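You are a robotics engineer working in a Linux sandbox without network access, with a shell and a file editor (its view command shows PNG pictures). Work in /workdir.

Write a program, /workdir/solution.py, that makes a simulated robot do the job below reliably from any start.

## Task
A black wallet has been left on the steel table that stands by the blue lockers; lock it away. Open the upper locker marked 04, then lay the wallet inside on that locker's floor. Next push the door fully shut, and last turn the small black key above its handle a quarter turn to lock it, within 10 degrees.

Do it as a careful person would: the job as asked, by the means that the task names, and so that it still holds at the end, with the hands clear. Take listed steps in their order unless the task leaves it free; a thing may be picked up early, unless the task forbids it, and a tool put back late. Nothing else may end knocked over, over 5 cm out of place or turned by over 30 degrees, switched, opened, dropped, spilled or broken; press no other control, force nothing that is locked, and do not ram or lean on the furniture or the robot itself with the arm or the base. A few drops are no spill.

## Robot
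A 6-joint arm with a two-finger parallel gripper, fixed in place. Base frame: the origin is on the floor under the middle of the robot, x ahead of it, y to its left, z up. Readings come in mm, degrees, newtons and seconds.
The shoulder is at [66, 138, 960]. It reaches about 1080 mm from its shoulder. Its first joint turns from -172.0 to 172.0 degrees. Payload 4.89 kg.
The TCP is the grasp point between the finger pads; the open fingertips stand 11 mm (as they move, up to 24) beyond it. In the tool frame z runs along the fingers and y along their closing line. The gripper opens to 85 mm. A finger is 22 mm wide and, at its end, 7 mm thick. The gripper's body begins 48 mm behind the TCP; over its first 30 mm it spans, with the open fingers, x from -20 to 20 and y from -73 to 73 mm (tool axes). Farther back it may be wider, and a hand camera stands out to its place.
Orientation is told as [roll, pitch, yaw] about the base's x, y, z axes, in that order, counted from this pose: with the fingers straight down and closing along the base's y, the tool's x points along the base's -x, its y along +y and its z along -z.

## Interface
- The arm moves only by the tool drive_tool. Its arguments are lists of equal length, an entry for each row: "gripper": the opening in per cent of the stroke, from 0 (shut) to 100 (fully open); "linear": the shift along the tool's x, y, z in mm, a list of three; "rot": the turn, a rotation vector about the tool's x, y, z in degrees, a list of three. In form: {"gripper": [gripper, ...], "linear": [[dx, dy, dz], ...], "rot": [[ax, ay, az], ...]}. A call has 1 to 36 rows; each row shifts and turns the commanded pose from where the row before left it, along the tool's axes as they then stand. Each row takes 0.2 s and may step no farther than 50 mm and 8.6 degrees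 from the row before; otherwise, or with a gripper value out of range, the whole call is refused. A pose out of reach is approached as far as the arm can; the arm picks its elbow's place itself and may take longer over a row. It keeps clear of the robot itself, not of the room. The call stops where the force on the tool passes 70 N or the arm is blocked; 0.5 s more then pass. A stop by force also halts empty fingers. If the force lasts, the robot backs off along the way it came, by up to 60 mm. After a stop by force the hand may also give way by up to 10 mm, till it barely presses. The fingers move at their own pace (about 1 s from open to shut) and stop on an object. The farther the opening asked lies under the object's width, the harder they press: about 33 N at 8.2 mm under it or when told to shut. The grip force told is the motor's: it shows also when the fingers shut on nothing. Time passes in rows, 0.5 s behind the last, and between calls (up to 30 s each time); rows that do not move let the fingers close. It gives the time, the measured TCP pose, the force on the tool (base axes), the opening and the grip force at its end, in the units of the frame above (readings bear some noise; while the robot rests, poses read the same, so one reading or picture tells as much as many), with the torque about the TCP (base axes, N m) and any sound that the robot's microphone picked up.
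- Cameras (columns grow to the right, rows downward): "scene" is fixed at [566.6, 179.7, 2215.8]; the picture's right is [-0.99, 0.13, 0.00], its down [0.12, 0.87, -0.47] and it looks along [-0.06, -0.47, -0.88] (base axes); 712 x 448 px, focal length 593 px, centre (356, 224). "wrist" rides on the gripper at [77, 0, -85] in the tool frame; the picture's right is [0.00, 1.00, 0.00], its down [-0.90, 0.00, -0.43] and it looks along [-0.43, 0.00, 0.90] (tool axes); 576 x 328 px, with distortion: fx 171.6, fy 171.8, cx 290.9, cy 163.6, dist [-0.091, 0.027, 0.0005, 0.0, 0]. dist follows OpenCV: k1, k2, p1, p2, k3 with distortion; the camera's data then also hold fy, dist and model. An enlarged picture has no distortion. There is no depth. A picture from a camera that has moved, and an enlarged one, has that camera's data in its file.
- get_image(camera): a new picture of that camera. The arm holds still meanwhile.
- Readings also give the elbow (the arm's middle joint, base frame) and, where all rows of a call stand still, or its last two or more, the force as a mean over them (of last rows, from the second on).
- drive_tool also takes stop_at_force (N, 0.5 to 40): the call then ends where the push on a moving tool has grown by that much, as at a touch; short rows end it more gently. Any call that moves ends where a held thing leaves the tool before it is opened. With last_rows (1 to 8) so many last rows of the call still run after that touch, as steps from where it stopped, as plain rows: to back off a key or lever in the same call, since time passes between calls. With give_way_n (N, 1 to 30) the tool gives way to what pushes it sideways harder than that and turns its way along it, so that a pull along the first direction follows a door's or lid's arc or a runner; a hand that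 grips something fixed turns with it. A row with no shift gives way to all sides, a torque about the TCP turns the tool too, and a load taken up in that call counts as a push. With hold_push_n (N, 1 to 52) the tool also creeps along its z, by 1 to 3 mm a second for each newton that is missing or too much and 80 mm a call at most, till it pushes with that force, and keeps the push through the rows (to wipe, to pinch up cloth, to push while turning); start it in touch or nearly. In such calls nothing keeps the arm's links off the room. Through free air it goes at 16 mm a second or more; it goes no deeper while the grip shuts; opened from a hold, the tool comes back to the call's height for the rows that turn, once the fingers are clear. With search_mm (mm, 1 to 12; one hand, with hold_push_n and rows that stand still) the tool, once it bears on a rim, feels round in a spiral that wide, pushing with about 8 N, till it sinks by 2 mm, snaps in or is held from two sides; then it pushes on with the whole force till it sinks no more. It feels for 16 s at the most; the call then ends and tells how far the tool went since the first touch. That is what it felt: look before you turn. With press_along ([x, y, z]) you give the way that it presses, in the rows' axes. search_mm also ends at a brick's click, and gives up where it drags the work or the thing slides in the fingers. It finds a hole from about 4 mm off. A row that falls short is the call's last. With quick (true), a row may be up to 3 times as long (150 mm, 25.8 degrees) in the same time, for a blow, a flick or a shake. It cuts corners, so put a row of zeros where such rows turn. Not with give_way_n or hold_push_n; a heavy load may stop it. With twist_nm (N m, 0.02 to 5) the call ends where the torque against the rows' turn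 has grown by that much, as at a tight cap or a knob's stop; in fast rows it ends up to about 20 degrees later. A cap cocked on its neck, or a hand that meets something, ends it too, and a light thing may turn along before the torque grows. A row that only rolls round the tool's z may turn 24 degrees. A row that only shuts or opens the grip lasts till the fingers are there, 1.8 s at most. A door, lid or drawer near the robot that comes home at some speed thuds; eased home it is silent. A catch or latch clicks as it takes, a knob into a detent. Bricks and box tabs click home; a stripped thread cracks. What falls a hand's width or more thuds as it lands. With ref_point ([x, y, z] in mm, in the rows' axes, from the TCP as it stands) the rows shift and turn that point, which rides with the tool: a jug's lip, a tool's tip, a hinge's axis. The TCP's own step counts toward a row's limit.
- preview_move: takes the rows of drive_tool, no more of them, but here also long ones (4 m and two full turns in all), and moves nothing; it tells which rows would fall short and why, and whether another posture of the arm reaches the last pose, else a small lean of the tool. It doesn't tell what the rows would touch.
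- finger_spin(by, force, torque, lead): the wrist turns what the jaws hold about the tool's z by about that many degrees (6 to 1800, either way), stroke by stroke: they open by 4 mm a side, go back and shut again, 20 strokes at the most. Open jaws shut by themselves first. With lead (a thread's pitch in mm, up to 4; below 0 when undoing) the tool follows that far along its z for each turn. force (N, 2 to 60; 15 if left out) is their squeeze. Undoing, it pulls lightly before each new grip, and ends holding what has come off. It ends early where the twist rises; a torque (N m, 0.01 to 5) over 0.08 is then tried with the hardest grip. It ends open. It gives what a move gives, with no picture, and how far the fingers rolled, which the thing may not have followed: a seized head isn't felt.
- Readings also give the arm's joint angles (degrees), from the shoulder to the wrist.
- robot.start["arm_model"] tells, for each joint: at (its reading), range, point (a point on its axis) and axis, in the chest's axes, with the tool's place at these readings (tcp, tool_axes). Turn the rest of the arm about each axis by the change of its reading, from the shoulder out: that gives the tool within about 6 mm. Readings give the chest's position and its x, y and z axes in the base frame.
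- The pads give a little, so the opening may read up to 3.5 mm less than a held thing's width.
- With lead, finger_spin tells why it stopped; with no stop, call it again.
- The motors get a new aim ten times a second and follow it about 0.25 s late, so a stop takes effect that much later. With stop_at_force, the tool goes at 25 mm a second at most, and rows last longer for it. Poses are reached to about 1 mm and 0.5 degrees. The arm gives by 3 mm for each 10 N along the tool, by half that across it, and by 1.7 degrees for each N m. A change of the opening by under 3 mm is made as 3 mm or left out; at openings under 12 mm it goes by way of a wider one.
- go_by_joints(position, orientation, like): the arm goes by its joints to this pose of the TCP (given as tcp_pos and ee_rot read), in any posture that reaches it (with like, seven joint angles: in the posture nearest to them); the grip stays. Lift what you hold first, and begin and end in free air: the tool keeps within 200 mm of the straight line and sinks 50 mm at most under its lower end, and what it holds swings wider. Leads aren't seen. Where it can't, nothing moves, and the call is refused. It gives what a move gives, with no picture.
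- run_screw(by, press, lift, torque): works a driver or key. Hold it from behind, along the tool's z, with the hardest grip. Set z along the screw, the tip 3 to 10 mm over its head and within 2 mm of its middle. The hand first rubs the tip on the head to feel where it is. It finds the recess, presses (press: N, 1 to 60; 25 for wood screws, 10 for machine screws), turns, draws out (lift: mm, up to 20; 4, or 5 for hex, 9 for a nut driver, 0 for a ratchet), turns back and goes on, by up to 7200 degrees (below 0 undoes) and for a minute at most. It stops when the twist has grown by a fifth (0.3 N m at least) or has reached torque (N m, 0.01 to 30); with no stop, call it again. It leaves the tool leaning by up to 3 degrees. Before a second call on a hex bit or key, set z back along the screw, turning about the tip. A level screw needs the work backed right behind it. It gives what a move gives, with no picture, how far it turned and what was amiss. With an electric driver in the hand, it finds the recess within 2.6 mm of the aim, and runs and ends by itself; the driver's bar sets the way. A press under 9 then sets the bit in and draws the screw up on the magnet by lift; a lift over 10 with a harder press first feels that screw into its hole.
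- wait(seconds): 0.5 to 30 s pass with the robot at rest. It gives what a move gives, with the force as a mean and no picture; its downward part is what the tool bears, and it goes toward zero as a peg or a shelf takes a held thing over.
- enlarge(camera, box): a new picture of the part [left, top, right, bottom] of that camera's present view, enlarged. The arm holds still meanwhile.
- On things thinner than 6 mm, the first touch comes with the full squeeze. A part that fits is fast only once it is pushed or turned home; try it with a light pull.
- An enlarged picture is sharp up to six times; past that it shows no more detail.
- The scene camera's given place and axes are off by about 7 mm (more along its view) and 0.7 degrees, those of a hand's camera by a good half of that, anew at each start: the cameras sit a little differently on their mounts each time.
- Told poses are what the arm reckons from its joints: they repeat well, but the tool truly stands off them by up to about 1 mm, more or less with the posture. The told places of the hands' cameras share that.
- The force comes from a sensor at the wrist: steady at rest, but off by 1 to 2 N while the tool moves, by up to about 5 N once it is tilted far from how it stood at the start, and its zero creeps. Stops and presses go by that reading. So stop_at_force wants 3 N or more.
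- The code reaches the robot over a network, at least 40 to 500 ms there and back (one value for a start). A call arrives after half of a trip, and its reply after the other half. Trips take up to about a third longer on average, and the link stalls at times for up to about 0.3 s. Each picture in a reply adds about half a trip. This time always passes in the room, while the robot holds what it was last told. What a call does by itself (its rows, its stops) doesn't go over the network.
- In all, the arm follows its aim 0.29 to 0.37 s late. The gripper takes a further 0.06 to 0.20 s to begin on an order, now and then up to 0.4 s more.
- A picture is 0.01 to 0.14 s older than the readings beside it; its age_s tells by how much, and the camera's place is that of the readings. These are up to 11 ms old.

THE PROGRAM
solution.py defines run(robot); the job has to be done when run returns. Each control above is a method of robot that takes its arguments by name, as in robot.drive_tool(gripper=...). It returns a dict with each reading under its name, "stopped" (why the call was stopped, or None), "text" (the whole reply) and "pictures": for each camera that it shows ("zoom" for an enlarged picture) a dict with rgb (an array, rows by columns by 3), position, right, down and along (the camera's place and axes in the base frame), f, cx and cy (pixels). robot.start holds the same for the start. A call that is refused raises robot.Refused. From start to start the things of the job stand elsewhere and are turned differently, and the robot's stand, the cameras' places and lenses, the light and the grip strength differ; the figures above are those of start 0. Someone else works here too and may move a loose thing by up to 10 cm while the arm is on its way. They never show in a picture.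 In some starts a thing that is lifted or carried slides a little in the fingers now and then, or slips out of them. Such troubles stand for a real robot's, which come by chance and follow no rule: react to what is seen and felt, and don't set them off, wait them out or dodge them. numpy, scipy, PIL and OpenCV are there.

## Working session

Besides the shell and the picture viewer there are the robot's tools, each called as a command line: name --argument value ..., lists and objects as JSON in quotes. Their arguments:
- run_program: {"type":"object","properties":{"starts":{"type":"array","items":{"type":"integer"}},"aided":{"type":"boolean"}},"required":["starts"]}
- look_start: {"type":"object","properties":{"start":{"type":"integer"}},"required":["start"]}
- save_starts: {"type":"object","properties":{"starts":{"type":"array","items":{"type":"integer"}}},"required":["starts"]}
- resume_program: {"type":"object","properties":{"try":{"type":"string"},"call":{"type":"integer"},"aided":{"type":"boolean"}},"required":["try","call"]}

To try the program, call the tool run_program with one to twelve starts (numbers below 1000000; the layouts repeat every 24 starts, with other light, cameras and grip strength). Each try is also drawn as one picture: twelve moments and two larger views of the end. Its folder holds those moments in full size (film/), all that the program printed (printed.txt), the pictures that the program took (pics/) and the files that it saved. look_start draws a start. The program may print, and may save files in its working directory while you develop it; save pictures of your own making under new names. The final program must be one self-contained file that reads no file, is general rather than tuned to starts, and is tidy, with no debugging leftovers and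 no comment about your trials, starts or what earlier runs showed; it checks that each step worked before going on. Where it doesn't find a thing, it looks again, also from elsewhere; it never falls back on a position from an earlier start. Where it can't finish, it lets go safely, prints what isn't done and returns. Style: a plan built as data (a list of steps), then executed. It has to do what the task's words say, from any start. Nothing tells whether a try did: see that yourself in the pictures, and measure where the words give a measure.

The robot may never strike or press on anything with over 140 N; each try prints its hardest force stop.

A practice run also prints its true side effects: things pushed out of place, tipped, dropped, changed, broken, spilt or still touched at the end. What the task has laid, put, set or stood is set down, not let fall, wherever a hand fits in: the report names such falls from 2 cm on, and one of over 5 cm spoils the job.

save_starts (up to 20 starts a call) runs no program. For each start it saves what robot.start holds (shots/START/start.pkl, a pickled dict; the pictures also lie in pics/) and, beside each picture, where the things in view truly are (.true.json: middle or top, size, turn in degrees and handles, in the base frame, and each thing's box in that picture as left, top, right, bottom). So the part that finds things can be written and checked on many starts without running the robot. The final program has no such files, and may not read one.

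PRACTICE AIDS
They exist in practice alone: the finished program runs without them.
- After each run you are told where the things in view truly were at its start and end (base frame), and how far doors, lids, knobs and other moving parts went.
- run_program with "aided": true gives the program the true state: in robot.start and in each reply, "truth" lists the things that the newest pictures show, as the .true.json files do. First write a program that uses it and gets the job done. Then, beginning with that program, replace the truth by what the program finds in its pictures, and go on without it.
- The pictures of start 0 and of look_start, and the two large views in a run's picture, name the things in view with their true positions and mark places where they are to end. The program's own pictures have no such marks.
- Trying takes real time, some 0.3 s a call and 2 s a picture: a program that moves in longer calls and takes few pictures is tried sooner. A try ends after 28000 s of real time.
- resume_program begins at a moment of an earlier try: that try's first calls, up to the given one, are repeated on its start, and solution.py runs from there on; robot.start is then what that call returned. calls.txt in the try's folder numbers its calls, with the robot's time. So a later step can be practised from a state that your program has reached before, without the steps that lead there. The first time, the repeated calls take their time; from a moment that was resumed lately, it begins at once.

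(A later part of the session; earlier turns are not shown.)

```bash
cd /workdir; cat > survey.py <<'E'
import pickle,json,numpy as np,cv2
ims=[];ws=[]
for s in range(40):
    d=pickle.load(open(f'shots/{s}/start.pkl','rb'))
    t=json.load(open(f'shots/{s}/pics/000_scene.true.json'))['things']
    T={x['name']:x for x in t}
    print(s,'tcp',d['tcp_pos'],d['ee_rot'],'chest',d['chest position'],'cam',d['pictures']['scene']['position'],d['pictures']['scene']['along'],d['pictures']['scene']['f'],d['pictures']['scene']['rgb'].shape)
    for x in t:
        print('    ',{k:v for k,v in x.items() if k not in('box','moves','now')})
    im=d['pictures']['scene']['rgb'][:,:,::-1].copy()
    cv2.putText(im,str(s),(10,30),0,1,(0,255,255),2)
    ims.append(cv2.resize(im,(712,448)))
for k in range(4):
    g=np.vstack([np.hstack(ims[6*k+2*r:6*k+2*r+2]) for r in range(3)])
    cv2.imwrite(f'/tmp/g{k}.png',g)
E
python3 survey.py
```

```text
0 tcp [510.4, 114.0, 1229.5] [0.0, 0.0, 0.0] chest [-0.1, -0.0, 959.9] cam [ 566.6  179.7 2215.8] [-0.0628 -0.4689 -0.881 ] 593.0 (448, 712, 3)
     {'name': 'top right locker door', 'centre': [726.0, -317.0, 1357.0], 'handles': [[624.0, -352.0, 1338.0]], 'axis': [0.0, 0.0, -1.0], 'pivot': [812.0, -221.0, 1358.0], 'shut_open': [0.0, 105.0]}
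     {'name': 'wallet', 'centre': [344.0, -808.0, 889.0], 'size': [110.0, 92.0, 18.0], 'yaw': -7.0, 'tilt': 0, 'foot_top_z': [880.0, 898.0]}
     {'name': 'top right locker key', 'centre': [655.0, -383.0, 1437.0], 'handles': [[633.0, -361.0, 1442.0]], 'axis': [-0.71, 0.71, 0.0], 'pivot': [652.0, -380.0, 1442.0], 'shut_open': [90.0, 0.0]}
1 tcp [511.3, 159.6, 1229.5] [0.0, 0.0, 0.1] chest [-0.0, 0.0, 960.1] cam [  250.8 -1510.4  1518.2] [ 0.1642  0.9668 -0.1957] 568.8 (448, 712, 3)
     {'name': 'top right locker door', 'centre': [588.0, 139.0, 1357.0], 'handles': [[540.0, 42.0, 1338.0]], 'axis': [0.0, 0.0, -1.0], 'pivot': [580.0, 268.0, 1358.0], 'shut_open': [0.0, 105.0]}
     {'name': 'wallet', 'centre': [751.0, -388.0, 889.0], 'size': [110.0, 92.0, 18.0], 'yaw': 12.0, 'tilt': 0, 'foot_top_z': [880.0, 898.0]}
     {'name': 'top right locker key', 'centre': [584.0, 42.0, 1437.0], 'handles': [[553.0, 42.0, 1442.0]], 'axis': [-1.0, 0.0, 0.0], 'pivot': [580.0, 42.0, 1442.0], 'shut_open': [90.0, 0.0]}
     {'name': 'top left locker door', 'centre': [588.0, 439.0, 1357.0], 'handles': [[540.0, 342.0, 1338.0]], 'axis': [0.0, 0.0, -1.0], 'pivot': [580.0, 568.0, 1358.0], 'shut_open': [0.0, 105.0]}
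2 tcp [507.7, 80.3, 1229.8] [0.0, 0.0, 0.0] chest [-0.0, 0.2, 960.0] cam [ 117.   635.7 2102.6] [ 0.4525 -0.4387 -0.7764] 525.3 (448, 712, 3)
     {'name': 'top right locker door', 'centre': [688.0, 339.0, 1357.0], 'handles': [[640.0, 242.0, 1338.0]], 'axis': [0.0, 0.0, -1.0], 'pivot': [680.0, 468.0, 1358.0], 'shut_open': [0.0, 105.0]}
     {'name': 'wallet', 'centre': [900.0, -111.0, 889.0], 'size': [110.0, 92.0, 18.0], 'yaw': 87.0, 'tilt': 0, 'foot_top_z': [880.0, 898.0]}
     {'name': 'top right locker key', 'centre': [684.0, 242.0, 1437.0], 'handles': [[653.0, 242.0, 1442.0]], 'axis': [-1.0, 0.0, 0.0], 'pivot': [680.0, 242.0, 1442.0], 'shut_open': [90.0, 0.0]}
3 tcp [379.7, 177.2, 1229.5] [-0.1, 0.0, 0.1] chest [-0.0, 0.1, 960.1] cam [  84.6  451.1 2154. ] [ 0.3838 -0.4195 -0.8226] 542.8 (448, 712, 3)
     {'name': 'top right locker door', 'centre': [638.0, 189.0, 1357.0], 'handles': [[590.0, 92.0, 1338.0]], 'axis': [0.0, 0.0, -1.0], 'pivot': [630.0, 318.0, 1358.0], 'shut_open': [0.0, 105.0]}
     {'name': 'wallet', 'centre': [679.0, -368.0, 889.0], 'size': [110.0, 92.0, 18.0], 'yaw': -97.0, 'tilt': 0, 'foot_top_z': [880.0, 898.0]}
     {'name': 'top right locker key', 'centre': [634.0, 92.0, 1437.0], 'handles': [[603.0, 92.0, 1442.0]], 'axis': [-1.0, 0.0, 0.0], 'pivot': [630.0, 92.0, 1442.0], 'shut_open': [90.0, 0.0]}
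     {'name': 'top left locker key', 'centre': [634.0, 392.0, 1437.0], 'handles': [[603.0, 392.0, 1442.0]], 'axis': [-1.0, 0.0, 0.0], 'pivot': [630.0, 392.0, 1442.0], 'shut_open': [90.0, 0.0]}
     {'name': 'top left locker door', 'centre': [638.0, 489.0, 1357.0], 'handles': [[590.0, 392.0, 1338.0]], 'axis': [0.0, 0.0, -1.0], 'pivot': [630.0, 618.0, 1358.0], 'shut_open': [0.0, 105.0]}
4 tcp [510.3, 104.5, 1229.8] [0.0, 0.0, 0.0] chest [-0.2, 0.1, 959.9] cam [ 467.2  214.3 2177.2] [-0.0193 -0.5236 -0.8518] 554.0 (448, 712, 3)
     {'name': 'top right locker door', 'centre': [656.0, -317.0, 1357.0], 'handles': [[553.0, -352.0, 1338.0]], 'axis': [0.0, 0.0, -1.0], 'pivot': [741.0, -221.0, 1358.0], 'shut_open': [0.0, 105.0]}
     {'name': 'wallet', 'centre': [423.0, -714.0, 889.0], 'size': [110.0, 92.0, 18.0], 'yaw': -42.0, 'tilt': 0, 'foot_top_z': [880.0, 898.0]}
     {'name': 'top right locker key', 'centre': [584.0, -383.0, 1437.0], 'handles': [[562.0, -361.0, 1442.0]], 'axis': [-0.71, 0.71, 0.0], 'pivot': [581.0, -380.0, 1442.0], 'shut_open': [90.0, 0.0]}
     {'name': 'top left locker door', 'centre': [868.0, -105.0, 1357.0], 'handles': [[765.0, -140.0, 1338.0]], 'axis': [0.0, 0.0, -1.0], 'pivot': [953.0, -8.0, 1358.0], 'shut_open': [0.0, 105.0]}
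     {'name': 'top left locker key', 'centre': [796.0, -171.0, 1437.0], 'handles': [[774.0, -149.0, 1442.0]], 'axis': [-0.71, 0.71, 0.0], 'pivot': [793.0, -168.0, 1442.0], 'shut_open': [90.0, 0.0]}
5 tcp [506.3, 70.4, 1229.7] [0.0, -0.1, 0.0] chest [-0.1, 0.1, 960.1] cam [ -965.1 -1002.8  2264.3] [ 0.7304  0.383  -0.5655] 615.4 (448, 712, 3)
     {'name': 'top right locker door', 'centre': [620.0, -352.0, 1357.0], 'handles': [[518.0, -387.0, 1338.0]], 'axis': [0.0, 0.0, -1.0], 'pivot': [706.0, -256.0, 1358.0], 'shut_open': [0.0, 105.0]}
     {'name': 'wallet', 'centre': [284.0, -687.0, 889.0], 'size': [110.0, 92.0, 18.0], 'yaw': -30.0, 'tilt': 0, 'foot_top_z': [880.0, 898.0]}
     {'name': 'top right locker key', 'centre': [549.0, -419.0, 1437.0], 'handles': [[527.0, -397.0, 1442.0]], 'axis': [-0.71, 0.71, 0.0], 'pivot': [546.0, -416.0, 1442.0], 'shut_open': [90.0, 0.0]}
     {'name': 'top left locker door', 'centre': [832.0, -140.0, 1357.0], 'handles': [[730.0, -175.0, 1338.0]], 'axis': [0.0, 0.0, -1.0], 'pivot': [918.0, -44.0, 1358.0], 'shut_open': [0.0, 105.0]}
     {'name': 'top left locker key', 'centre': [761.0, -206.0, 1437.0], 'handles': [[739.0, -185.0, 1442.0]], 'axis': [-0.71, 0.71, 0.0], 'pivot': [758.0, -204.0, 1442.0], 'shut_open': [90.0, 0.0]}
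6 tcp [509.5, 98.1, 1229.7] [0.0, 0.0, 0.0] chest [0.1, 0.0, 960.1] cam [  124.2 -1169.4  2187.6] [ 0.214   0.7438 -0.6332] 601.4 (448, 712, 3)
     {'name': 'top right locker door', 'centre': [588.0, 39.0, 1357.0], 'handles': [[540.0, -58.0, 1338.0]], 'axis': [0.0, 0.0, -1.0], 'pivot': [580.0, 168.0, 1358.0], 'shut_open': [0.0, 105.0]}
     {'name': 'wallet', 'centre': [755.0, -357.0, 889.0], 'size': [110.0, 92.0, 18.0], 'yaw': 150.0, 'tilt': 0, 'foot_top_z': [880.0, 898.0]}
     {'name': 'top right locker key', 'centre': [584.0, -58.0, 1437.0], 'handles': [[553.0, -58.0, 1442.0]], 'axis': [-1.0, 0.0, 0.0], 'pivot': [580.0, -58.0, 1442.0], 'shut_open': [90.0, 0.0]}
     {'name': 'top left locker door', 'centre': [588.0, 339.0, 1357.0], 'handles': [[540.0, 242.0, 1338.0]], 'axis': [0.0, 0.0, -1.0], 'pivot': [580.0, 468.0, 1358.0], 'shut_open': [0.0, 105.0]}
7 tcp [498.0, 27.5, 1229.4] [0.0, 0.0, 0.0] chest [0.1, -0.1, 960.0] cam [  518.8 -1258.4  2304.5] [ 0.0161  0.6883 -0.7252] 567.6 (448, 712, 3)
     {'name': 'top right locker door', 'centre': [688.0, -61.0, 1357.0], 'handles': [[640.0, -158.0, 1338.0]], 'axis': [0.0, 0.0, -1.0], 'pivot': [680.0, 68.0, 1358.0], 'shut_open': [0.0, 105.0]}
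     {'name': 'wallet', 'centre': [838.0, -526.0, 889.0], 'size': [110.0, 92.0, 18.0], 'yaw': -89.0, 'tilt': 0, 'foot_top_z': [880.0, 898.0]}
     {'name': 'top right locker key', 'centre': [684.0, -158.0, 1437.0], 'handles': [[653.0, -158.0, 1442.0]], 'axis': [-1.0, 0.0, 0.0], 'pivot': [680.0, -158.0, 1442.0], 'shut_open': [90.0, 0.0]}
     {'name': 'top left locker key', 'centre': [684.0, 142.0, 1437.0], 'handles': [[653.0, 142.0, 1442.0]], 'axis': [-1.0, 0.0, 0.0], 'pivot': [680.0, 142.0, 1442.0], 'shut_open': [90.0, 0.0]}
     {'name': 'top left locker door', 'centre': [688.0, 239.0, 1357.0], 'handles': [[640.0, 142.0, 1338.0]], 'axis': [0.0, 0.0, -1.0], 'pivot': [680.0, 368.0, 1358.0], 'shut_open': [0.0, 105.0]}
8 tcp [508.4, 88.8, 1229.8] [0.0, 0.0, 0.0] chest [0.0, 0.2, 960.2] cam [    2.3 -1034.2  2291.2] [ 0.3022  0.6549 -0.6927] 615.4 (448, 712, 3)
     {'name': 'top right locker door', 'centre': [588.0, 39.0, 1357.0], 'handles': [[540.0, -58.0, 1338.0]], 'axis': [0.0, 0.0, -1.0], 'pivot': [580.0, 168.0, 1358.0], 'shut_open': [0.0, 105.0]}
     {'name': 'wallet', 'centre': [768.0, -408.0, 889.0], 'size': [110.0, 92.0, 18.0], 'yaw': 89.0, 'tilt': 0, 'foot_top_z': [880.0, 898.0]}
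     {'name': 'top right locker key', 'centre': [584.0, -58.0, 1437.0], 'handles': [[553.0, -58.0, 1442.0]], 'axis': [-1.0, 0.0, 0.0], 'pivot': [580.0, -58.0, 1442.0], 'shut_open': [90.0, 0.0]}
     {'name': 'top left locker key', 'centre': [584.0, 242.0, 1437.0], 'handles': [[553.0, 242.0, 1442.0]], 'axis': [-1.0, 0.0, 0.0], 'pivot': [580.0, 242.0, 1442.0], 'shut_open': [90.0, 0.0]}
     {'name': 'top left locker door', 'centre': [588.0, 339.0, 1357.0], 'handles': [[540.0, 242.0, 1338.0]], 'axis': [0.0, 0.0, -1.0], 'pivot': [580.0, 468.0, 1358.0], 'shut_open': [0.0, 105.0]}
9 tcp [509.0, 92.4, 1229.7] [0.1, 0.0, 0.0] chest [0.1, -0.1, 960.1] cam [-337.7 -790.1 1897.7] [ 0.7118  0.3881 -0.5855] 395.6 (448, 712, 3)
     {'name': 'top right locker door', 'centre': [691.0, -352.0, 1357.0], 'handles': [[588.0, -387.0, 1338.0]], 'axis': [0.0, 0.0, -1.0], 'pivot': [776.0, -256.0, 1358.0], 'shut_open': [0.0, 105.0]}
     {'name': 'wallet', 'centre': [418.0, -805.0, 889.0], 'size': [110.0, 92.0, 18.0], 'yaw': -83.0, 'tilt': 0, 'foot_top_z': [880.0, 898.0]}
     {'name': 'top right locker key', 'centre': [619.0, -419.0, 1437.0], 'handles': [[598.0, -397.0, 1442.0]], 'axis': [-0.71, 0.71, 0.0], 'pivot': [617.0, -416.0, 1442.0], 'shut_open': [90.0, 0.0]}
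10 tcp [509.8, 97.6, 1229.3] [0.0, 0.0, 0.0] chest [0.0, 0.0, 960.1] cam [-141.  -641.7 2179.8] [ 0.4704  0.3049 -0.8281] 425.3 (448, 712, 3)
     {'name': 'top right locker door', 'centre': [656.0, -317.0, 1357.0], 'handles': [[553.0, -352.0, 1338.0]], 'axis': [0.0, 0.0, -1.0], 'pivot': [741.0, -221.0, 1358.0], 'shut_open': [0.0, 105.0]}
     {'name': 'wallet', 'centre': [323.0, -742.0, 889.0], 'size': [110.0, 92.0, 18.0], 'yaw': -94.0, 'tilt': 0, 'foot_top_z': [880.0, 898.0]}
     {'name': 'top right locker key', 'centre': [584.0, -383.0, 1437.0], 'handles': [[562.0, -361.0, 1442.0]], 'axis': [-0.71, 0.71, 0.0], 'pivot': [581.0, -380.0, 1442.0], 'shut_open': [90.0, 0.0]}
     {'name': 'top left locker door', 'centre': [868.0, -105.0, 1357.0], 'handles': [[765.0, -140.0, 1338.0]], 'axis': [0.0, 0.0, -1.0], 'pivot': [953.0, -8.0, 1358.0], 'shut_open': [0.0, 105.0]}
     {'name': 'top left locker key', 'centre': [796.0, -171.0, 1437.0], 'handles': [[774.0, -149.0, 1442.0]], 'axis': [-0.71, 0.71, 0.0], 'pivot': [793.0, -168.0, 1442.0], 'shut_open': [90.0, 0.0]}
11 tcp [508.1, 83.3, 1229.5] [0.0, 0.0, 0.0] chest [-0.1, -0.1, 960.0] cam [ 601.   235.8 2137. ] [-0.1464 -0.5967 -0.789 ] 615.4 (448, 712, 3)
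     {'name': 'top right locker door', 'centre': [691.0, -352.0, 1357.0], 'handles': [[588.0, -387.0, 1338.0]], 'axis': [0.0, 0.0, -1.0], 'pivot': [776.0, -256.0, 1358.0], 'shut_open': [0.0, 105.0]}
     {'name': 'wallet', 'centre': [266.0, -800.0, 889.0], 'size': [110.0, 92.0, 18.0], 'yaw': -180.0, 'tilt': 0, 'foot_top_z': [880.0, 898.0]}
     {'name': 'top right locker key', 'centre': [619.0, -419.0, 1437.0], 'handles': [[598.0, -397.0, 1442.0]], 'axis': [-0.71, 0.71, 0.0], 'pivot': [617.0, -416.0, 1442.0], 'shut_open': [90.0, 0.0]}
12 tcp [375.6, 203.7, 1229.3] [0.1, 0.1, 0.0] chest [-0.0, -0.0, 960.0] cam [ 312.7 -782.5 1984.4] [ 0.1775  0.7441 -0.6441] 411.0 (448, 712, 3)
     {'name': 'top right locker door', 'centre': [688.0, 239.0, 1357.0], 'handles': [[640.0, 142.0, 1338.0]], 'axis': [0.0, 0.0, -1.0], 'pivot': [680.0, 368.0, 1358.0], 'shut_open': [0.0, 105.0]}
     {'name': 'wallet', 'centre': [775.0, -258.0, 889.0], 'size': [110.0, 92.0, 18.0], 'yaw': -147.0, 'tilt': 0, 'foot_top_z': [880.0, 898.0]}
     {'name': 'top right locker key', 'centre': [684.0, 142.0, 1437.0], 'handles': [[653.0, 142.0, 1442.0]], 'axis': [-1.0, 0.0, 0.0], 'pivot': [680.0, 142.0, 1442.0], 'shut_open': [90.0, 0.0]}
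     {'name': 'top left locker key', 'centre': [684.0, 442.0, 1437.0], 'handles': [[653.0, 442.0, 1442.0]], 'axis': [-1.0, 0.0, 0.0], 'pivot': [680.0, 442.0, 1442.0], 'shut_open': [90.0, 0.0]}
13 tcp [507.5, 76.9, 1229.5] [0.0, 0.0, 0.0] chest [0.0, 0.0, 959.9] cam [-153.8 -557.6 2105.9] [ 0.565  0.263 -0.782] 477.3 (448, 712, 3)
     {'name': 'top right locker door', 'centre': [620.0, -352.0, 1357.0], 'handles': [[518.0, -387.0, 1338.0]], 'axis': [0.0, 0.0, -1.0], 'pivot': [706.0, -256.0, 1358.0], 'shut_open': [0.0, 105.0]}
     {'name': 'wallet', 'centre': [429.0, -718.0, 889.0], 'size': [110.0, 92.0, 18.0], 'yaw': -37.0, 'tilt': 0, 'foot_top_z': [880.0, 898.0]}
     {'name': 'top right locker key', 'centre': [549.0, -419.0, 1437.0], 'handles': [[527.0, -397.0, 1442.0]], 'axis': [-0.71, 0.71, 0.0], 'pivot': [546.0, -416.0, 1442.0], 'shut_open': [90.0, 0.0]}
     {'name': 'top left locker door', 'centre': [832.0, -140.0, 1357.0], 'handles': [[730.0, -175.0, 1338.0]], 'axis': [0.0, 0.0, -1.0], 'pivot': [918.0, -44.0, 1358.0], 'shut_open': [0.0, 105.0]}
     {'name': 'top left locker key', 'centre': [761.0, -206.0, 1437.0], 'handles': [[739.0, -185.0, 1442.0]], 'axis': [-0.71, 0.71, 0.0], 'pivot': [758.0, -204.0, 1442.0], 'shut_open': [90.0, 0.0]}
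14 tcp [506.3, 69.0, 1229.6] [0.0, -0.1, 0.0] chest [-0.0, 0.1, 960.1] cam [-385.3 -813.9 1856.2] [ 0.6813  0.4522 -0.5756] 371.7 (448, 712, 3)
     {'name': 'top right locker door', 'centre': [620.0, -352.0, 1357.0], 'handles': [[518.0, -387.0, 1338.0]], 'axis': [0.0, 0.0, -1.0], 'pivot': [706.0, -256.0, 1358.0], 'shut_open': [0.0, 105.0]}
     {'name': 'wallet', 'centre': [272.0, -698.0, 889.0], 'size': [110.0, 92.0, 18.0], 'yaw': -106.0, 'tilt': 0, 'foot_top_z': [880.0, 898.0]}
     {'name': 'top right locker key', 'centre': [549.0, -419.0, 1437.0], 'handles': [[527.0, -397.0, 1442.0]], 'axis': [-0.71, 0.71, 0.0], 'pivot': [546.0, -416.0, 1442.0], 'shut_open': [90.0, 0.0]}
     {'name': 'top left locker door', 'centre': [832.0, -140.0, 1357.0], 'handles': [[730.0, -175.0, 1338.0]], 'axis': [0.0, 0.0, -1.0], 'pivot': [918.0, -44.0, 1358.0], 'shut_open': [0.0, 105.0]}
     {'name': 'top left locker key', 'centre': [761.0, -206.0, 1437.0], 'handles': [[739.0, -185.0, 1442.0]], 'axis': [-0.71, 0.71, 0.0], 'pivot': [758.0, -204.0, 1442.0], 'shut_open': [90.0, 0.0]}
15 tcp [509.9, 102.6, 1229.9] [-0.1, -0.1, -0.1] chest [-0.1, 0.1, 959.9] cam [-324.3 -623.1 1955.1] [ 0.6949  0.3222 -0.6429] 400.3 (448, 712, 3)
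     {'name': 'top right locker door', 'centre': [656.0, -317.0, 1357.0], 'handles': [[553.0, -352.0, 1338.0]], 'axis': [0.0, 0.0, -1.0], 'pivot': [741.0, -221.0, 1358.0], 'shut_open': [0.0, 105.0]}
     {'name': 'wallet', 'centre': [336.0, -681.0, 889.0], 'size': [110.0, 92.0, 18.0], 'yaw': 132.0, 'tilt': 0, 'foot_top_z': [880.0, 898.0]}
     {'name': 'top right locker key', 'centre': [584.0, -383.0, 1437.0], 'handles': [[562.0, -361.0, 1442.0]], 'axis': [-0.71, 0.71, 0.0], 'pivot': [581.0, -380.0, 1442.0], 'shut_open': [90.0, 0.0]}
     {'name': 'top left locker door', 'centre': [868.0, -105.0, 1357.0], 'handles': [[765.0, -140.0, 1338.0]], 'axis': [0.0, 0.0, -1.0], 'pivot': [953.0, -8.0, 1358.0], 'shut_open': [0.0, 105.0]}
     {'name': 'top left locker key', 'centre': [796.0, -171.0, 1437.0], 'handles': [[774.0, -149.0, 1442.0]], 'axis': [-0.71, 0.71, 0.0], 'pivot': [793.0, -168.0, 1442.0], 'shut_open': [90.0, 0.0]}
16 tcp [506.5, 70.7, 1229.4] [0.0, 0.0, 0.0] chest [0.1, 0.0, 960.2] cam [-508.3 -755.2 2221.1] [ 0.6544  0.3123 -0.6886] 554.4 (448, 712, 3)
< truncated lines 87-125 >
...615.4 (448, 712, 3)
     {'name': 'top right locker door', 'centre': [726.0, -317.0, 1357.0], 'handles': [[624.0, -352.0, 1338.0]], 'axis': [0.0, 0.0, -1.0], 'pivot': [812.0, -221.0, 1358.0], 'shut_open': [0.0, 105.0]}
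     {'name': 'wallet', 'centre': [344.0, -808.0, 889.0], 'size': [110.0, 92.0, 18.0], 'yaw': -7.0, 'tilt': 0, 'foot_top_z': [880.0, 898.0]}
     {'name': 'top right locker key', 'centre': [655.0, -383.0, 1437.0], 'handles': [[633.0, -361.0, 1442.0]], 'axis': [-0.71, 0.71, 0.0], 'pivot': [652.0, -380.0, 1442.0], 'shut_open': [90.0, 0.0]}
25 tcp [511.0, 159.1, 1229.8] [0.0, 0.0, 0.0] chest [-0.1, -0.0, 959.9] cam [-185.6 -898.5 1508.6] [ 0.6188  0.7546 -0.2183] 461.0 (448, 712, 3)
     {'name': 'top right locker door', 'centre': [588.0, 139.0, 1357.0], 'handles': [[540.0, 42.0, 1338.0]], 'axis': [0.0, 0.0, -1.0], 'pivot': [580.0, 268.0, 1358.0], 'shut_open': [0.0, 105.0]}
     {'name': 'wallet', 'centre': [751.0, -388.0, 889.0], 'size': [110.0, 92.0, 18.0], 'yaw': 12.0, 'tilt': 0, 'foot_top_z': [880.0, 898.0]}
     {'name': 'top right locker key', 'centre': [584.0, 42.0, 1437.0], 'handles': [[553.0, 42.0, 1442.0]], 'axis': [-1.0, 0.0, 0.0], 'pivot': [580.0, 42.0, 1442.0], 'shut_open': [90.0, 0.0]}
     {'name': 'top left locker door', 'centre': [588.0, 439.0, 1357.0], 'handles': [[540.0, 342.0, 1338.0]], 'axis': [0.0, 0.0, -1.0], 'pivot': [580.0, 568.0, 1358.0], 'shut_open': [0.0, 105.0]}
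26 tcp [508.0, 80.8, 1229.4] [0.1, 0.0, 0.1] chest [-0.1, -0.0, 960.0] cam [ 125.3  630.2 2111.4] [ 0.44   -0.4312 -0.7877] 522.8 (448, 712, 3)
     {'name': 'top right locker door', 'centre': [688.0, 339.0, 1357.0], 'handles': [[640.0, 242.0, 1338.0]], 'axis': [0.0, 0.0, -1.0], 'pivot': [680.0, 468.0, 1358.0], 'shut_open': [0.0, 105.0]}
     {'name': 'wallet', 'centre': [900.0, -111.0, 889.0], 'size': [110.0, 92.0, 18.0], 'yaw': 87.0, 'tilt': 0, 'foot_top_z': [880.0, 898.0]}
     {'name': 'top right locker key', 'centre': [684.0, 242.0, 1437.0], 'handles': [[653.0, 242.0, 1442.0]], 'axis': [-1.0, 0.0, 0.0], 'pivot': [680.0, 242.0, 1442.0], 'shut_open': [90.0, 0.0]}
27 tcp [379.7, 177.4, 1229.1] [0.0, 0.1, 0.1] chest [-0.1, -0.1, 960.1] cam [ 217.3 -883.7 1954.1] [ 0.2038  0.7583 -0.6192] 397.8 (448, 712, 3)
     {'name': 'top right locker door', 'centre': [638.0, 189.0, 1357.0], 'handles': [[590.0, 92.0, 1338.0]], 'axis': [0.0, 0.0, -1.0], 'pivot': [630.0, 318.0, 1358.0], 'shut_open': [0.0, 105.0]}
     {'name': 'wallet', 'centre': [679.0, -368.0, 889.0], 'size': [110.0, 92.0, 18.0], 'yaw': -97.0, 'tilt': 0, 'foot_top_z': [880.0, 898.0]}
     {'name': 'top right locker key', 'centre': [634.0, 92.0, 1437.0], 'handles': [[603.0, 92.0, 1442.0]], 'axis': [-1.0, 0.0, 0.0], 'pivot': [630.0, 92.0, 1442.0], 'shut_open': [90.0, 0.0]}
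     {'name': 'top left locker key', 'centre': [634.0, 392.0, 1437.0], 'handles': [[603.0, 392.0, 1442.0]], 'axis': [-1.0, 0.0, 0.0], 'pivot': [630.0, 392.0, 1442.0], 'shut_open': [90.0, 0.0]}
     {'name': 'top left locker door', 'centre': [638.0, 489.0, 1357.0], 'handles': [[590.0, 392.0, 1338.0]], 'axis': [0.0, 0.0, -1.0], 'pivot': [630.0, 618.0, 1358.0], 'shut_open': [0.0, 105.0]}
28 tcp [510.5, 105.5, 1229.1] [0.0, 0.0, 0.1] chest [-0.3, 0.0, 959.9] cam [ 489.3  357.  2059.7] [-0.0516 -0.7215 -0.6905] 615.4 (448, 712, 3)
     {'name': 'top right locker door', 'centre': [656.0, -317.0, 1357.0], 'handles': [[553.0, -352.0, 1338.0]], 'axis': [0.0, 0.0, -1.0], 'pivot': [741.0, -221.0, 1358.0], 'shut_open': [0.0, 105.0]}
     {'name': 'wallet', 'centre': [423.0, -714.0, 889.0], 'size': [110.0, 92.0, 18.0], 'yaw': -42.0, 'tilt': 0, 'foot_top_z': [880.0, 898.0]}
     {'name': 'top right locker key', 'centre': [584.0, -383.0, 1437.0], 'handles': [[562.0, -361.0, 1442.0]], 'axis': [-0.71, 0.71, 0.0], 'pivot': [581.0, -380.0, 1442.0], 'shut_open': [90.0, 0.0]}
     {'name': 'top left locker door', 'centre': [868.0, -105.0, 1357.0], 'handles': [[765.0, -140.0, 1338.0]], 'axis': [0.0, 0.0, -1.0], 'pivot': [953.0, -8.0, 1358.0], 'shut_open': [0.0, 105.0]}
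     {'name': 'top left locker key', 'centre': [796.0, -171.0, 1437.0], 'handles': [[774.0, -149.0, 1442.0]], 'axis': [-0.71, 0.71, 0.0], 'pivot': [793.0, -168.0, 1442.0], 'shut_open': [90.0, 0.0]}
29 tcp [507.0, 71.3, 1229.4] [0.1, 0.0, 0.1] chest [0.0, 0.1, 960.0] cam [ -955.6 -1090.2  2223.6] [ 0.7222  0.427  -0.5441] 615.4 (448, 712, 3)
     {'name': 'top right locker door', 'centre': [620.0, -352.0, 1357.0], 'handles': [[518.0, -387.0, 1338.0]], 'axis': [0.0, 0.0, -1.0], 'pivot': [706.0, -256.0, 1358.0], 'shut_open': [0.0, 105.0]}
     {'name': 'wallet', 'centre': [284.0, -687.0, 889.0], 'size': [110.0, 92.0, 18.0], 'yaw': -30.0, 'tilt': 0, 'foot_top_z': [880.0, 898.0]}
     {'name': 'top right locker key', 'centre': [549.0, -419.0, 1437.0], 'handles': [[527.0, -397.0, 1442.0]], 'axis': [-0.71, 0.71, 0.0], 'pivot': [546.0, -416.0, 1442.0], 'shut_open': [90.0, 0.0]}
     {'name': 'top left locker door', 'centre': [832.0, -140.0, 1357.0], 'handles': [[730.0, -175.0, 1338.0]], 'axis': [0.0, 0.0, -1.0], 'pivot': [918.0, -44.0, 1358.0], 'shut_open': [0.0, 105.0]}
     {'name': 'top left locker key', 'centre': [761.0, -206.0, 1437.0], 'handles': [[739.0, -185.0, 1442.0]], 'axis': [-0.71, 0.71, 0.0], 'pivot': [758.0, -204.0, 1442.0], 'shut_open': [90.0, 0.0]}
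30 tcp [509.8, 97.2, 1229.7] [0.0, 0.0, 0.0] chest [0.1, -0.1, 960.1] cam [  99.6 -579.6 2171.6] [ 0.2997  0.5199 -0.7999] 543.5 (448, 712, 3)
     {'name': 'top right locker door', 'centre': [588.0, 39.0, 1357.0], 'handles': [[540.0, -58.0, 1338.0]], 'axis': [0.0, 0.0, -1.0], 'pivot': [580.0, 168.0, 1358.0], 'shut_open': [0.0, 105.0]}
     {'name': 'wallet', 'centre': [755.0, -357.0, 889.0], 'size': [110.0, 92.0, 18.0], 'yaw': 150.0, 'tilt': 0, 'foot_top_z': [880.0, 898.0]}
     {'name': 'top right locker key', 'centre': [584.0, -58.0, 1437.0], 'handles': [[553.0, -58.0, 1442.0]], 'axis': [-1.0, 0.0, 0.0], 'pivot': [580.0, -58.0, 1442.0], 'shut_open': [90.0, 0.0]}
     {'name': 'top left locker key', 'centre': [584.0, 242.0, 1437.0], 'handles': [[553.0, 242.0, 1442.0]], 'axis': [-1.0, 0.0, 0.0], 'pivot': [580.0, 242.0, 1442.0], 'shut_open': [90.0, 0.0]}
     {'name': 'top left locker door', 'centre': [588.0, 339.0, 1357.0], 'handles': [[540.0, 242.0, 1338.0]], 'axis': [0.0, 0.0, -1.0], 'pivot': [580.0, 468.0, 1358.0], 'shut_open': [0.0, 105.0]}
31 tcp [498.1, 27.6, 1230.4] [0.1, -0.1, -0.1] chest [0.0, -0.1, 960.0] cam [ 297.1 -940.4 2047.2] [ 0.2176  0.6793 -0.7008] 439.7 (448, 712, 3)
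     {'name': 'top right locker door', 'centre': [688.0, -61.0, 1357.0], 'handles': [[640.0, -158.0, 1338.0]], 'axis': [0.0, 0.0, -1.0], 'pivot': [680.0, 68.0, 1358.0], 'shut_open': [0.0, 105.0]}
     {'name': 'wallet', 'centre': [838.0, -526.0, 889.0], 'size': [110.0, 92.0, 18.0], 'yaw': -89.0, 'tilt': 0, 'foot_top_z': [880.0, 898.0]}
     {'name': 'top right locker key', 'centre': [684.0, -158.0, 1437.0], 'handles': [[653.0, -158.0, 1442.0]], 'axis': [-1.0, 0.0, 0.0], 'pivot': [680.0, -158.0, 1442.0], 'shut_open': [90.0, 0.0]}
     {'name': 'top left locker key', 'centre': [684.0, 142.0, 1437.0], 'handles': [[653.0, 142.0, 1442.0]], 'axis': [-1.0, 0.0, 0.0], 'pivot': [680.0, 142.0, 1442.0], 'shut_open': [90.0, 0.0]}
     {'name': 'top left locker door', 'centre': [688.0, 239.0, 1357.0], 'handles': [[640.0, 142.0, 1338.0]], 'axis': [0.0, 0.0, -1.0], 'pivot': [680.0, 368.0, 1358.0], 'shut_open': [0.0, 105.0]}
32 tcp [509.0, 88.8, 1229.6] [0.0, 0.0, 0.0] chest [-0.0, 0.2, 960.0] cam [  35.2 -896.2 1899. ] [ 0.3785  0.7443 -0.5502] 451.0 (448, 712, 3)
     {'name': 'top right locker door', 'centre': [588.0, 39.0, 1357.0], 'handles': [[540.0, -58.0, 1338.0]], 'axis': [0.0, 0.0, -1.0], 'pivot': [580.0, 168.0, 1358.0], 'shut_open': [0.0, 105.0]}
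     {'name': 'wallet', 'centre': [768.0, -408.0, 889.0], 'size': [110.0, 92.0, 18.0], 'yaw': 89.0, 'tilt': 0, 'foot_top_z': [880.0, 898.0]}
     {'name': 'top right locker key', 'centre': [584.0, -58.0, 1437.0], 'handles': [[553.0, -58.0, 1442.0]], 'axis': [-1.0, 0.0, 0.0], 'pivot': [580.0, -58.0, 1442.0], 'shut_open': [90.0, 0.0]}
     {'name': 'top left locker door', 'centre': [588.0, 339.0, 1357.0], 'handles': [[540.0, 242.0, 1338.0]], 'axis': [0.0, 0.0, -1.0], 'pivot': [580.0, 468.0, 1358.0], 'shut_open': [0.0, 105.0]}
33 tcp [509.1, 92.3, 1230.0] [0.0, 0.0, 0.0] chest [-0.2, -0.0, 959.9] cam [-458.2 -699.7 2334.8] [ 0.6259  0.2529 -0.7377] 584.6 (448, 712, 3)
     {'name': 'top right locker door', 'centre': [691.0, -352.0, 1357.0], 'handles': [[588.0, -387.0, 1338.0]], 'axis': [0.0, 0.0, -1.0], 'pivot': [776.0, -256.0, 1358.0], 'shut_open': [0.0, 105.0]}
     {'name': 'wallet', 'centre': [418.0, -805.0, 889.0], 'size': [110.0, 92.0, 18.0], 'yaw': -83.0, 'tilt': 0, 'foot_top_z': [880.0, 898.0]}
     {'name': 'top right locker key', 'centre': [619.0, -419.0, 1437.0], 'handles': [[598.0, -397.0, 1442.0]], 'axis': [-0.71, 0.71, 0.0], 'pivot': [617.0, -416.0, 1442.0], 'shut_open': [90.0, 0.0]}
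34 tcp [509.7, 97.8, 1229.4] [0.0, 0.0, 0.0] chest [0.1, 0.1, 960.0] cam [ 350.8  406.6 1989. ] [ 0.0764 -0.7915 -0.6064] 605.7 (448, 712, 3)
     {'name': 'top right locker door', 'centre': [656.0, -317.0, 1357.0], 'handles': [[553.0, -352.0, 1338.0]], 'axis': [0.0, 0.0, -1.0], 'pivot': [741.0, -221.0, 1358.0], 'shut_open': [0.0, 105.0]}
     {'name': 'wallet', 'centre': [323.0, -742.0, 889.0], 'size': [110.0, 92.0, 18.0], 'yaw': -94.0, 'tilt': 0, 'foot_top_z': [880.0, 898.0]}
     {'name': 'top right locker key', 'centre': [584.0, -383.0, 1437.0], 'handles': [[562.0, -361.0, 1442.0]], 'axis': [-0.71, 0.71, 0.0], 'pivot': [581.0, -380.0, 1442.0], 'shut_open': [90.0, 0.0]}
     {'name': 'top left locker door', 'centre': [868.0, -105.0, 1357.0], 'handles': [[765.0, -140.0, 1338.0]], 'axis': [0.0, 0.0, -1.0], 'pivot': [953.0, -8.0, 1358.0], 'shut_open': [0.0, 105.0]}
     {'name': 'top left locker key', 'centre': [796.0, -171.0, 1437.0], 'handles': [[774.0, -149.0, 1442.0]], 'axis': [-0.71, 0.71, 0.0], 'pivot': [793.0, -168.0, 1442.0], 'shut_open': [90.0, 0.0]}
35 tcp [508.6, 84.1, 1229.3] [0.0, 0.0, 0.1] chest [-0.1, -0.0, 959.9] cam [-264.6 -583.3 2135.2] [ 0.5993  0.2088 -0.7728] 400.0 (448, 712, 3)
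     {'name': 'top right locker door', 'centre': [691.0, -352.0, 1357.0], 'handles': [[588.0, -387.0, 1338.0]], 'axis': [0.0, 0.0, -1.0], 'pivot': [776.0, -256.0, 1358.0], 'shut_open': [0.0, 105.0]}
     {'name': 'wallet', 'centre': [266.0, -800.0, 889.0], 'size': [110.0, 92.0, 18.0], 'yaw': -180.0, 'tilt': 0, 'foot_top_z': [880.0, 898.0]}
     {'name': 'top right locker key', 'centre': [619.0, -419.0, 1437.0], 'handles': [[598.0, -397.0, 1442.0]], 'axis': [-0.71, 0.71, 0.0], 'pivot': [617.0, -416.0, 1442.0], 'shut_open': [90.0, 0.0]}
36 tcp [375.5, 203.6, 1229.5] [0.0, 0.0, 0.0] chest [0.0, 0.1, 960.2] cam [ 145.   533.2 2136.7] [ 0.4017 -0.4524 -0.7962] 572.4 (448, 712, 3)
     {'name': 'top right locker door', 'centre': [688.0, 239.0, 1357.0], 'handles': [[640.0, 142.0, 1338.0]], 'axis': [0.0, 0.0, -1.0], 'pivot': [680.0, 368.0, 1358.0], 'shut_open': [0.0, 105.0]}
     {'name': 'wallet', 'centre': [775.0, -258.0, 889.0], 'size': [110.0, 92.0, 18.0], 'yaw': -147.0, 'tilt': 0, 'foot_top_z': [880.0, 898.0]}
     {'name': 'top right locker key', 'centre': [684.0, 142.0, 1437.0], 'handles': [[653.0, 142.0, 1442.0]], 'axis': [-1.0, 0.0, 0.0], 'pivot': [680.0, 142.0, 1442.0], 'shut_open': [90.0, 0.0]}
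     {'name': 'top left locker key', 'centre': [684.0, 442.0, 1437.0], 'handles': [[653.0, 442.0, 1442.0]], 'axis': [-1.0, 0.0, 0.0], 'pivot': [680.0, 442.0, 1442.0], 'shut_open': [90.0, 0.0]}
37 tcp [507.2, 77.2, 1229.7] [0.0, 0.0, 0.0] chest [0.1, 0.0, 960.0] cam [-262.1 -488.1 2012.8] [ 0.6988  0.2004 -0.6867] 459.2 (448, 712, 3)
     {'name': 'top right locker door', 'centre': [620.0, -352.0, 1357.0], 'handles': [[518.0, -387.0, 1338.0]], 'axis': [0.0, 0.0, -1.0], 'pivot': [706.0, -256.0, 1358.0], 'shut_open': [0.0, 105.0]}
     {'name': 'wallet', 'centre': [429.0, -718.0, 889.0], 'size': [110.0, 92.0, 18.0], 'yaw': -37.0, 'tilt': 0, 'foot_top_z': [880.0, 898.0]}
     {'name': 'top right locker key', 'centre': [549.0, -419.0, 1437.0], 'handles': [[527.0, -397.0, 1442.0]], 'axis': [-0.71, 0.71, 0.0], 'pivot': [546.0, -416.0, 1442.0], 'shut_open': [90.0, 0.0]}
     {'name': 'top left locker door', 'centre': [832.0, -140.0, 1357.0], 'handles': [[730.0, -175.0, 1338.0]], 'axis': [0.0, 0.0, -1.0], 'pivot': [918.0, -44.0, 1358.0], 'shut_open': [0.0, 105.0]}
     {'name': 'top left locker key', 'centre': [761.0, -206.0, 1437.0], 'handles': [[739.0, -185.0, 1442.0]], 'axis': [-0.71, 0.71, 0.0], 'pivot': [758.0, -204.0, 1442.0], 'shut_open': [90.0, 0.0]}
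38 tcp [505.9, 69.7, 1229.9] [0.0, 0.0, 0.1] chest [0.1, 0.2, 960.0] cam [-423.7 -694.2 1859.3] [ 0.7376  0.3544 -0.5747] 375.0 (448, 712, 3)
     {'name': 'top right locker door', 'centre': [620.0, -352.0, 1357.0], 'handles': [[518.0, -387.0, 1338.0]], 'axis': [0.0, 0.0, -1.0], 'pivot': [706.0, -256.0, 1358.0], 'shut_open': [0.0, 105.0]}
     {'name': 'wallet', 'centre': [272.0, -698.0, 889.0], 'size': [110.0, 92.0, 18.0], 'yaw': -106.0, 'tilt': 0, 'foot_top_z': [880.0, 898.0]}
     {'name': 'top right locker key', 'centre': [549.0, -419.0, 1437.0], 'handles': [[527.0, -397.0, 1442.0]], 'axis': [-0.71, 0.71, 0.0], 'pivot': [546.0, -416.0, 1442.0], 'shut_open': [90.0, 0.0]}
     {'name': 'top left locker door', 'centre': [832.0, -140.0, 1357.0], 'handles': [[730.0, -175.0, 1338.0]], 'axis': [0.0, 0.0, -1.0], 'pivot': [918.0, -44.0, 1358.0], 'shut_open': [0.0, 105.0]}
     {'name': 'top left locker key', 'centre': [761.0, -206.0, 1437.0], 'handles': [[739.0, -185.0, 1442.0]], 'axis': [-0.71, 0.71, 0.0], 'pivot': [758.0, -204.0, 1442.0], 'shut_open': [90.0, 0.0]}
39 tcp [510.7, 103.1, 1230.0] [0.0, -0.1, 0.0] chest [-0.0, -0.2, 960.0] cam [ 513.   395.  2019.1] [-0.0809 -0.7612 -0.6434] 613.9 (448, 712, 3)
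     {'name': 'top right locker door', 'centre': [656.0, -317.0, 1357.0], 'handles': [[553.0, -352.0, 1338.0]], 'axis': [0.0, 0.0, -1.0], 'pivot': [741.0, -221.0, 1358.0], 'shut_open': [0.0, 105.0]}
     {'name': 'wallet', 'centre': [336.0, -681.0, 889.0], 'size': [110.0, 92.0, 18.0], 'yaw': 132.0, 'tilt': 0, 'foot_top_z': [880.0, 898.0]}
     {'name': 'top right locker key', 'centre': [584.0, -383.0, 1437.0], 'handles': [[562.0, -361.0, 1442.0]], 'axis': [-0.71, 0.71, 0.0], 'pivot': [581.0, -380.0, 1442.0], 'shut_open': [90.0, 0.0]}
     {'name': 'top left locker door', 'centre': [868.0, -105.0, 1357.0], 'handles': [[765.0, -140.0, 1338.0]], 'axis': [0.0, 0.0, -1.0], 'pivot': [953.0, -8.0, 1358.0], 'shut_open': [0.0, 105.0]}
     {'name': 'top left locker key', 'centre': [796.0, -171.0, 1437.0], 'handles': [[774.0, -149.0, 1442.0]], 'axis': [-0.71, 0.71, 0.0], 'pivot': [793.0, -168.0, 1442.0], 'shut_open': [90.0, 0.0]}
```

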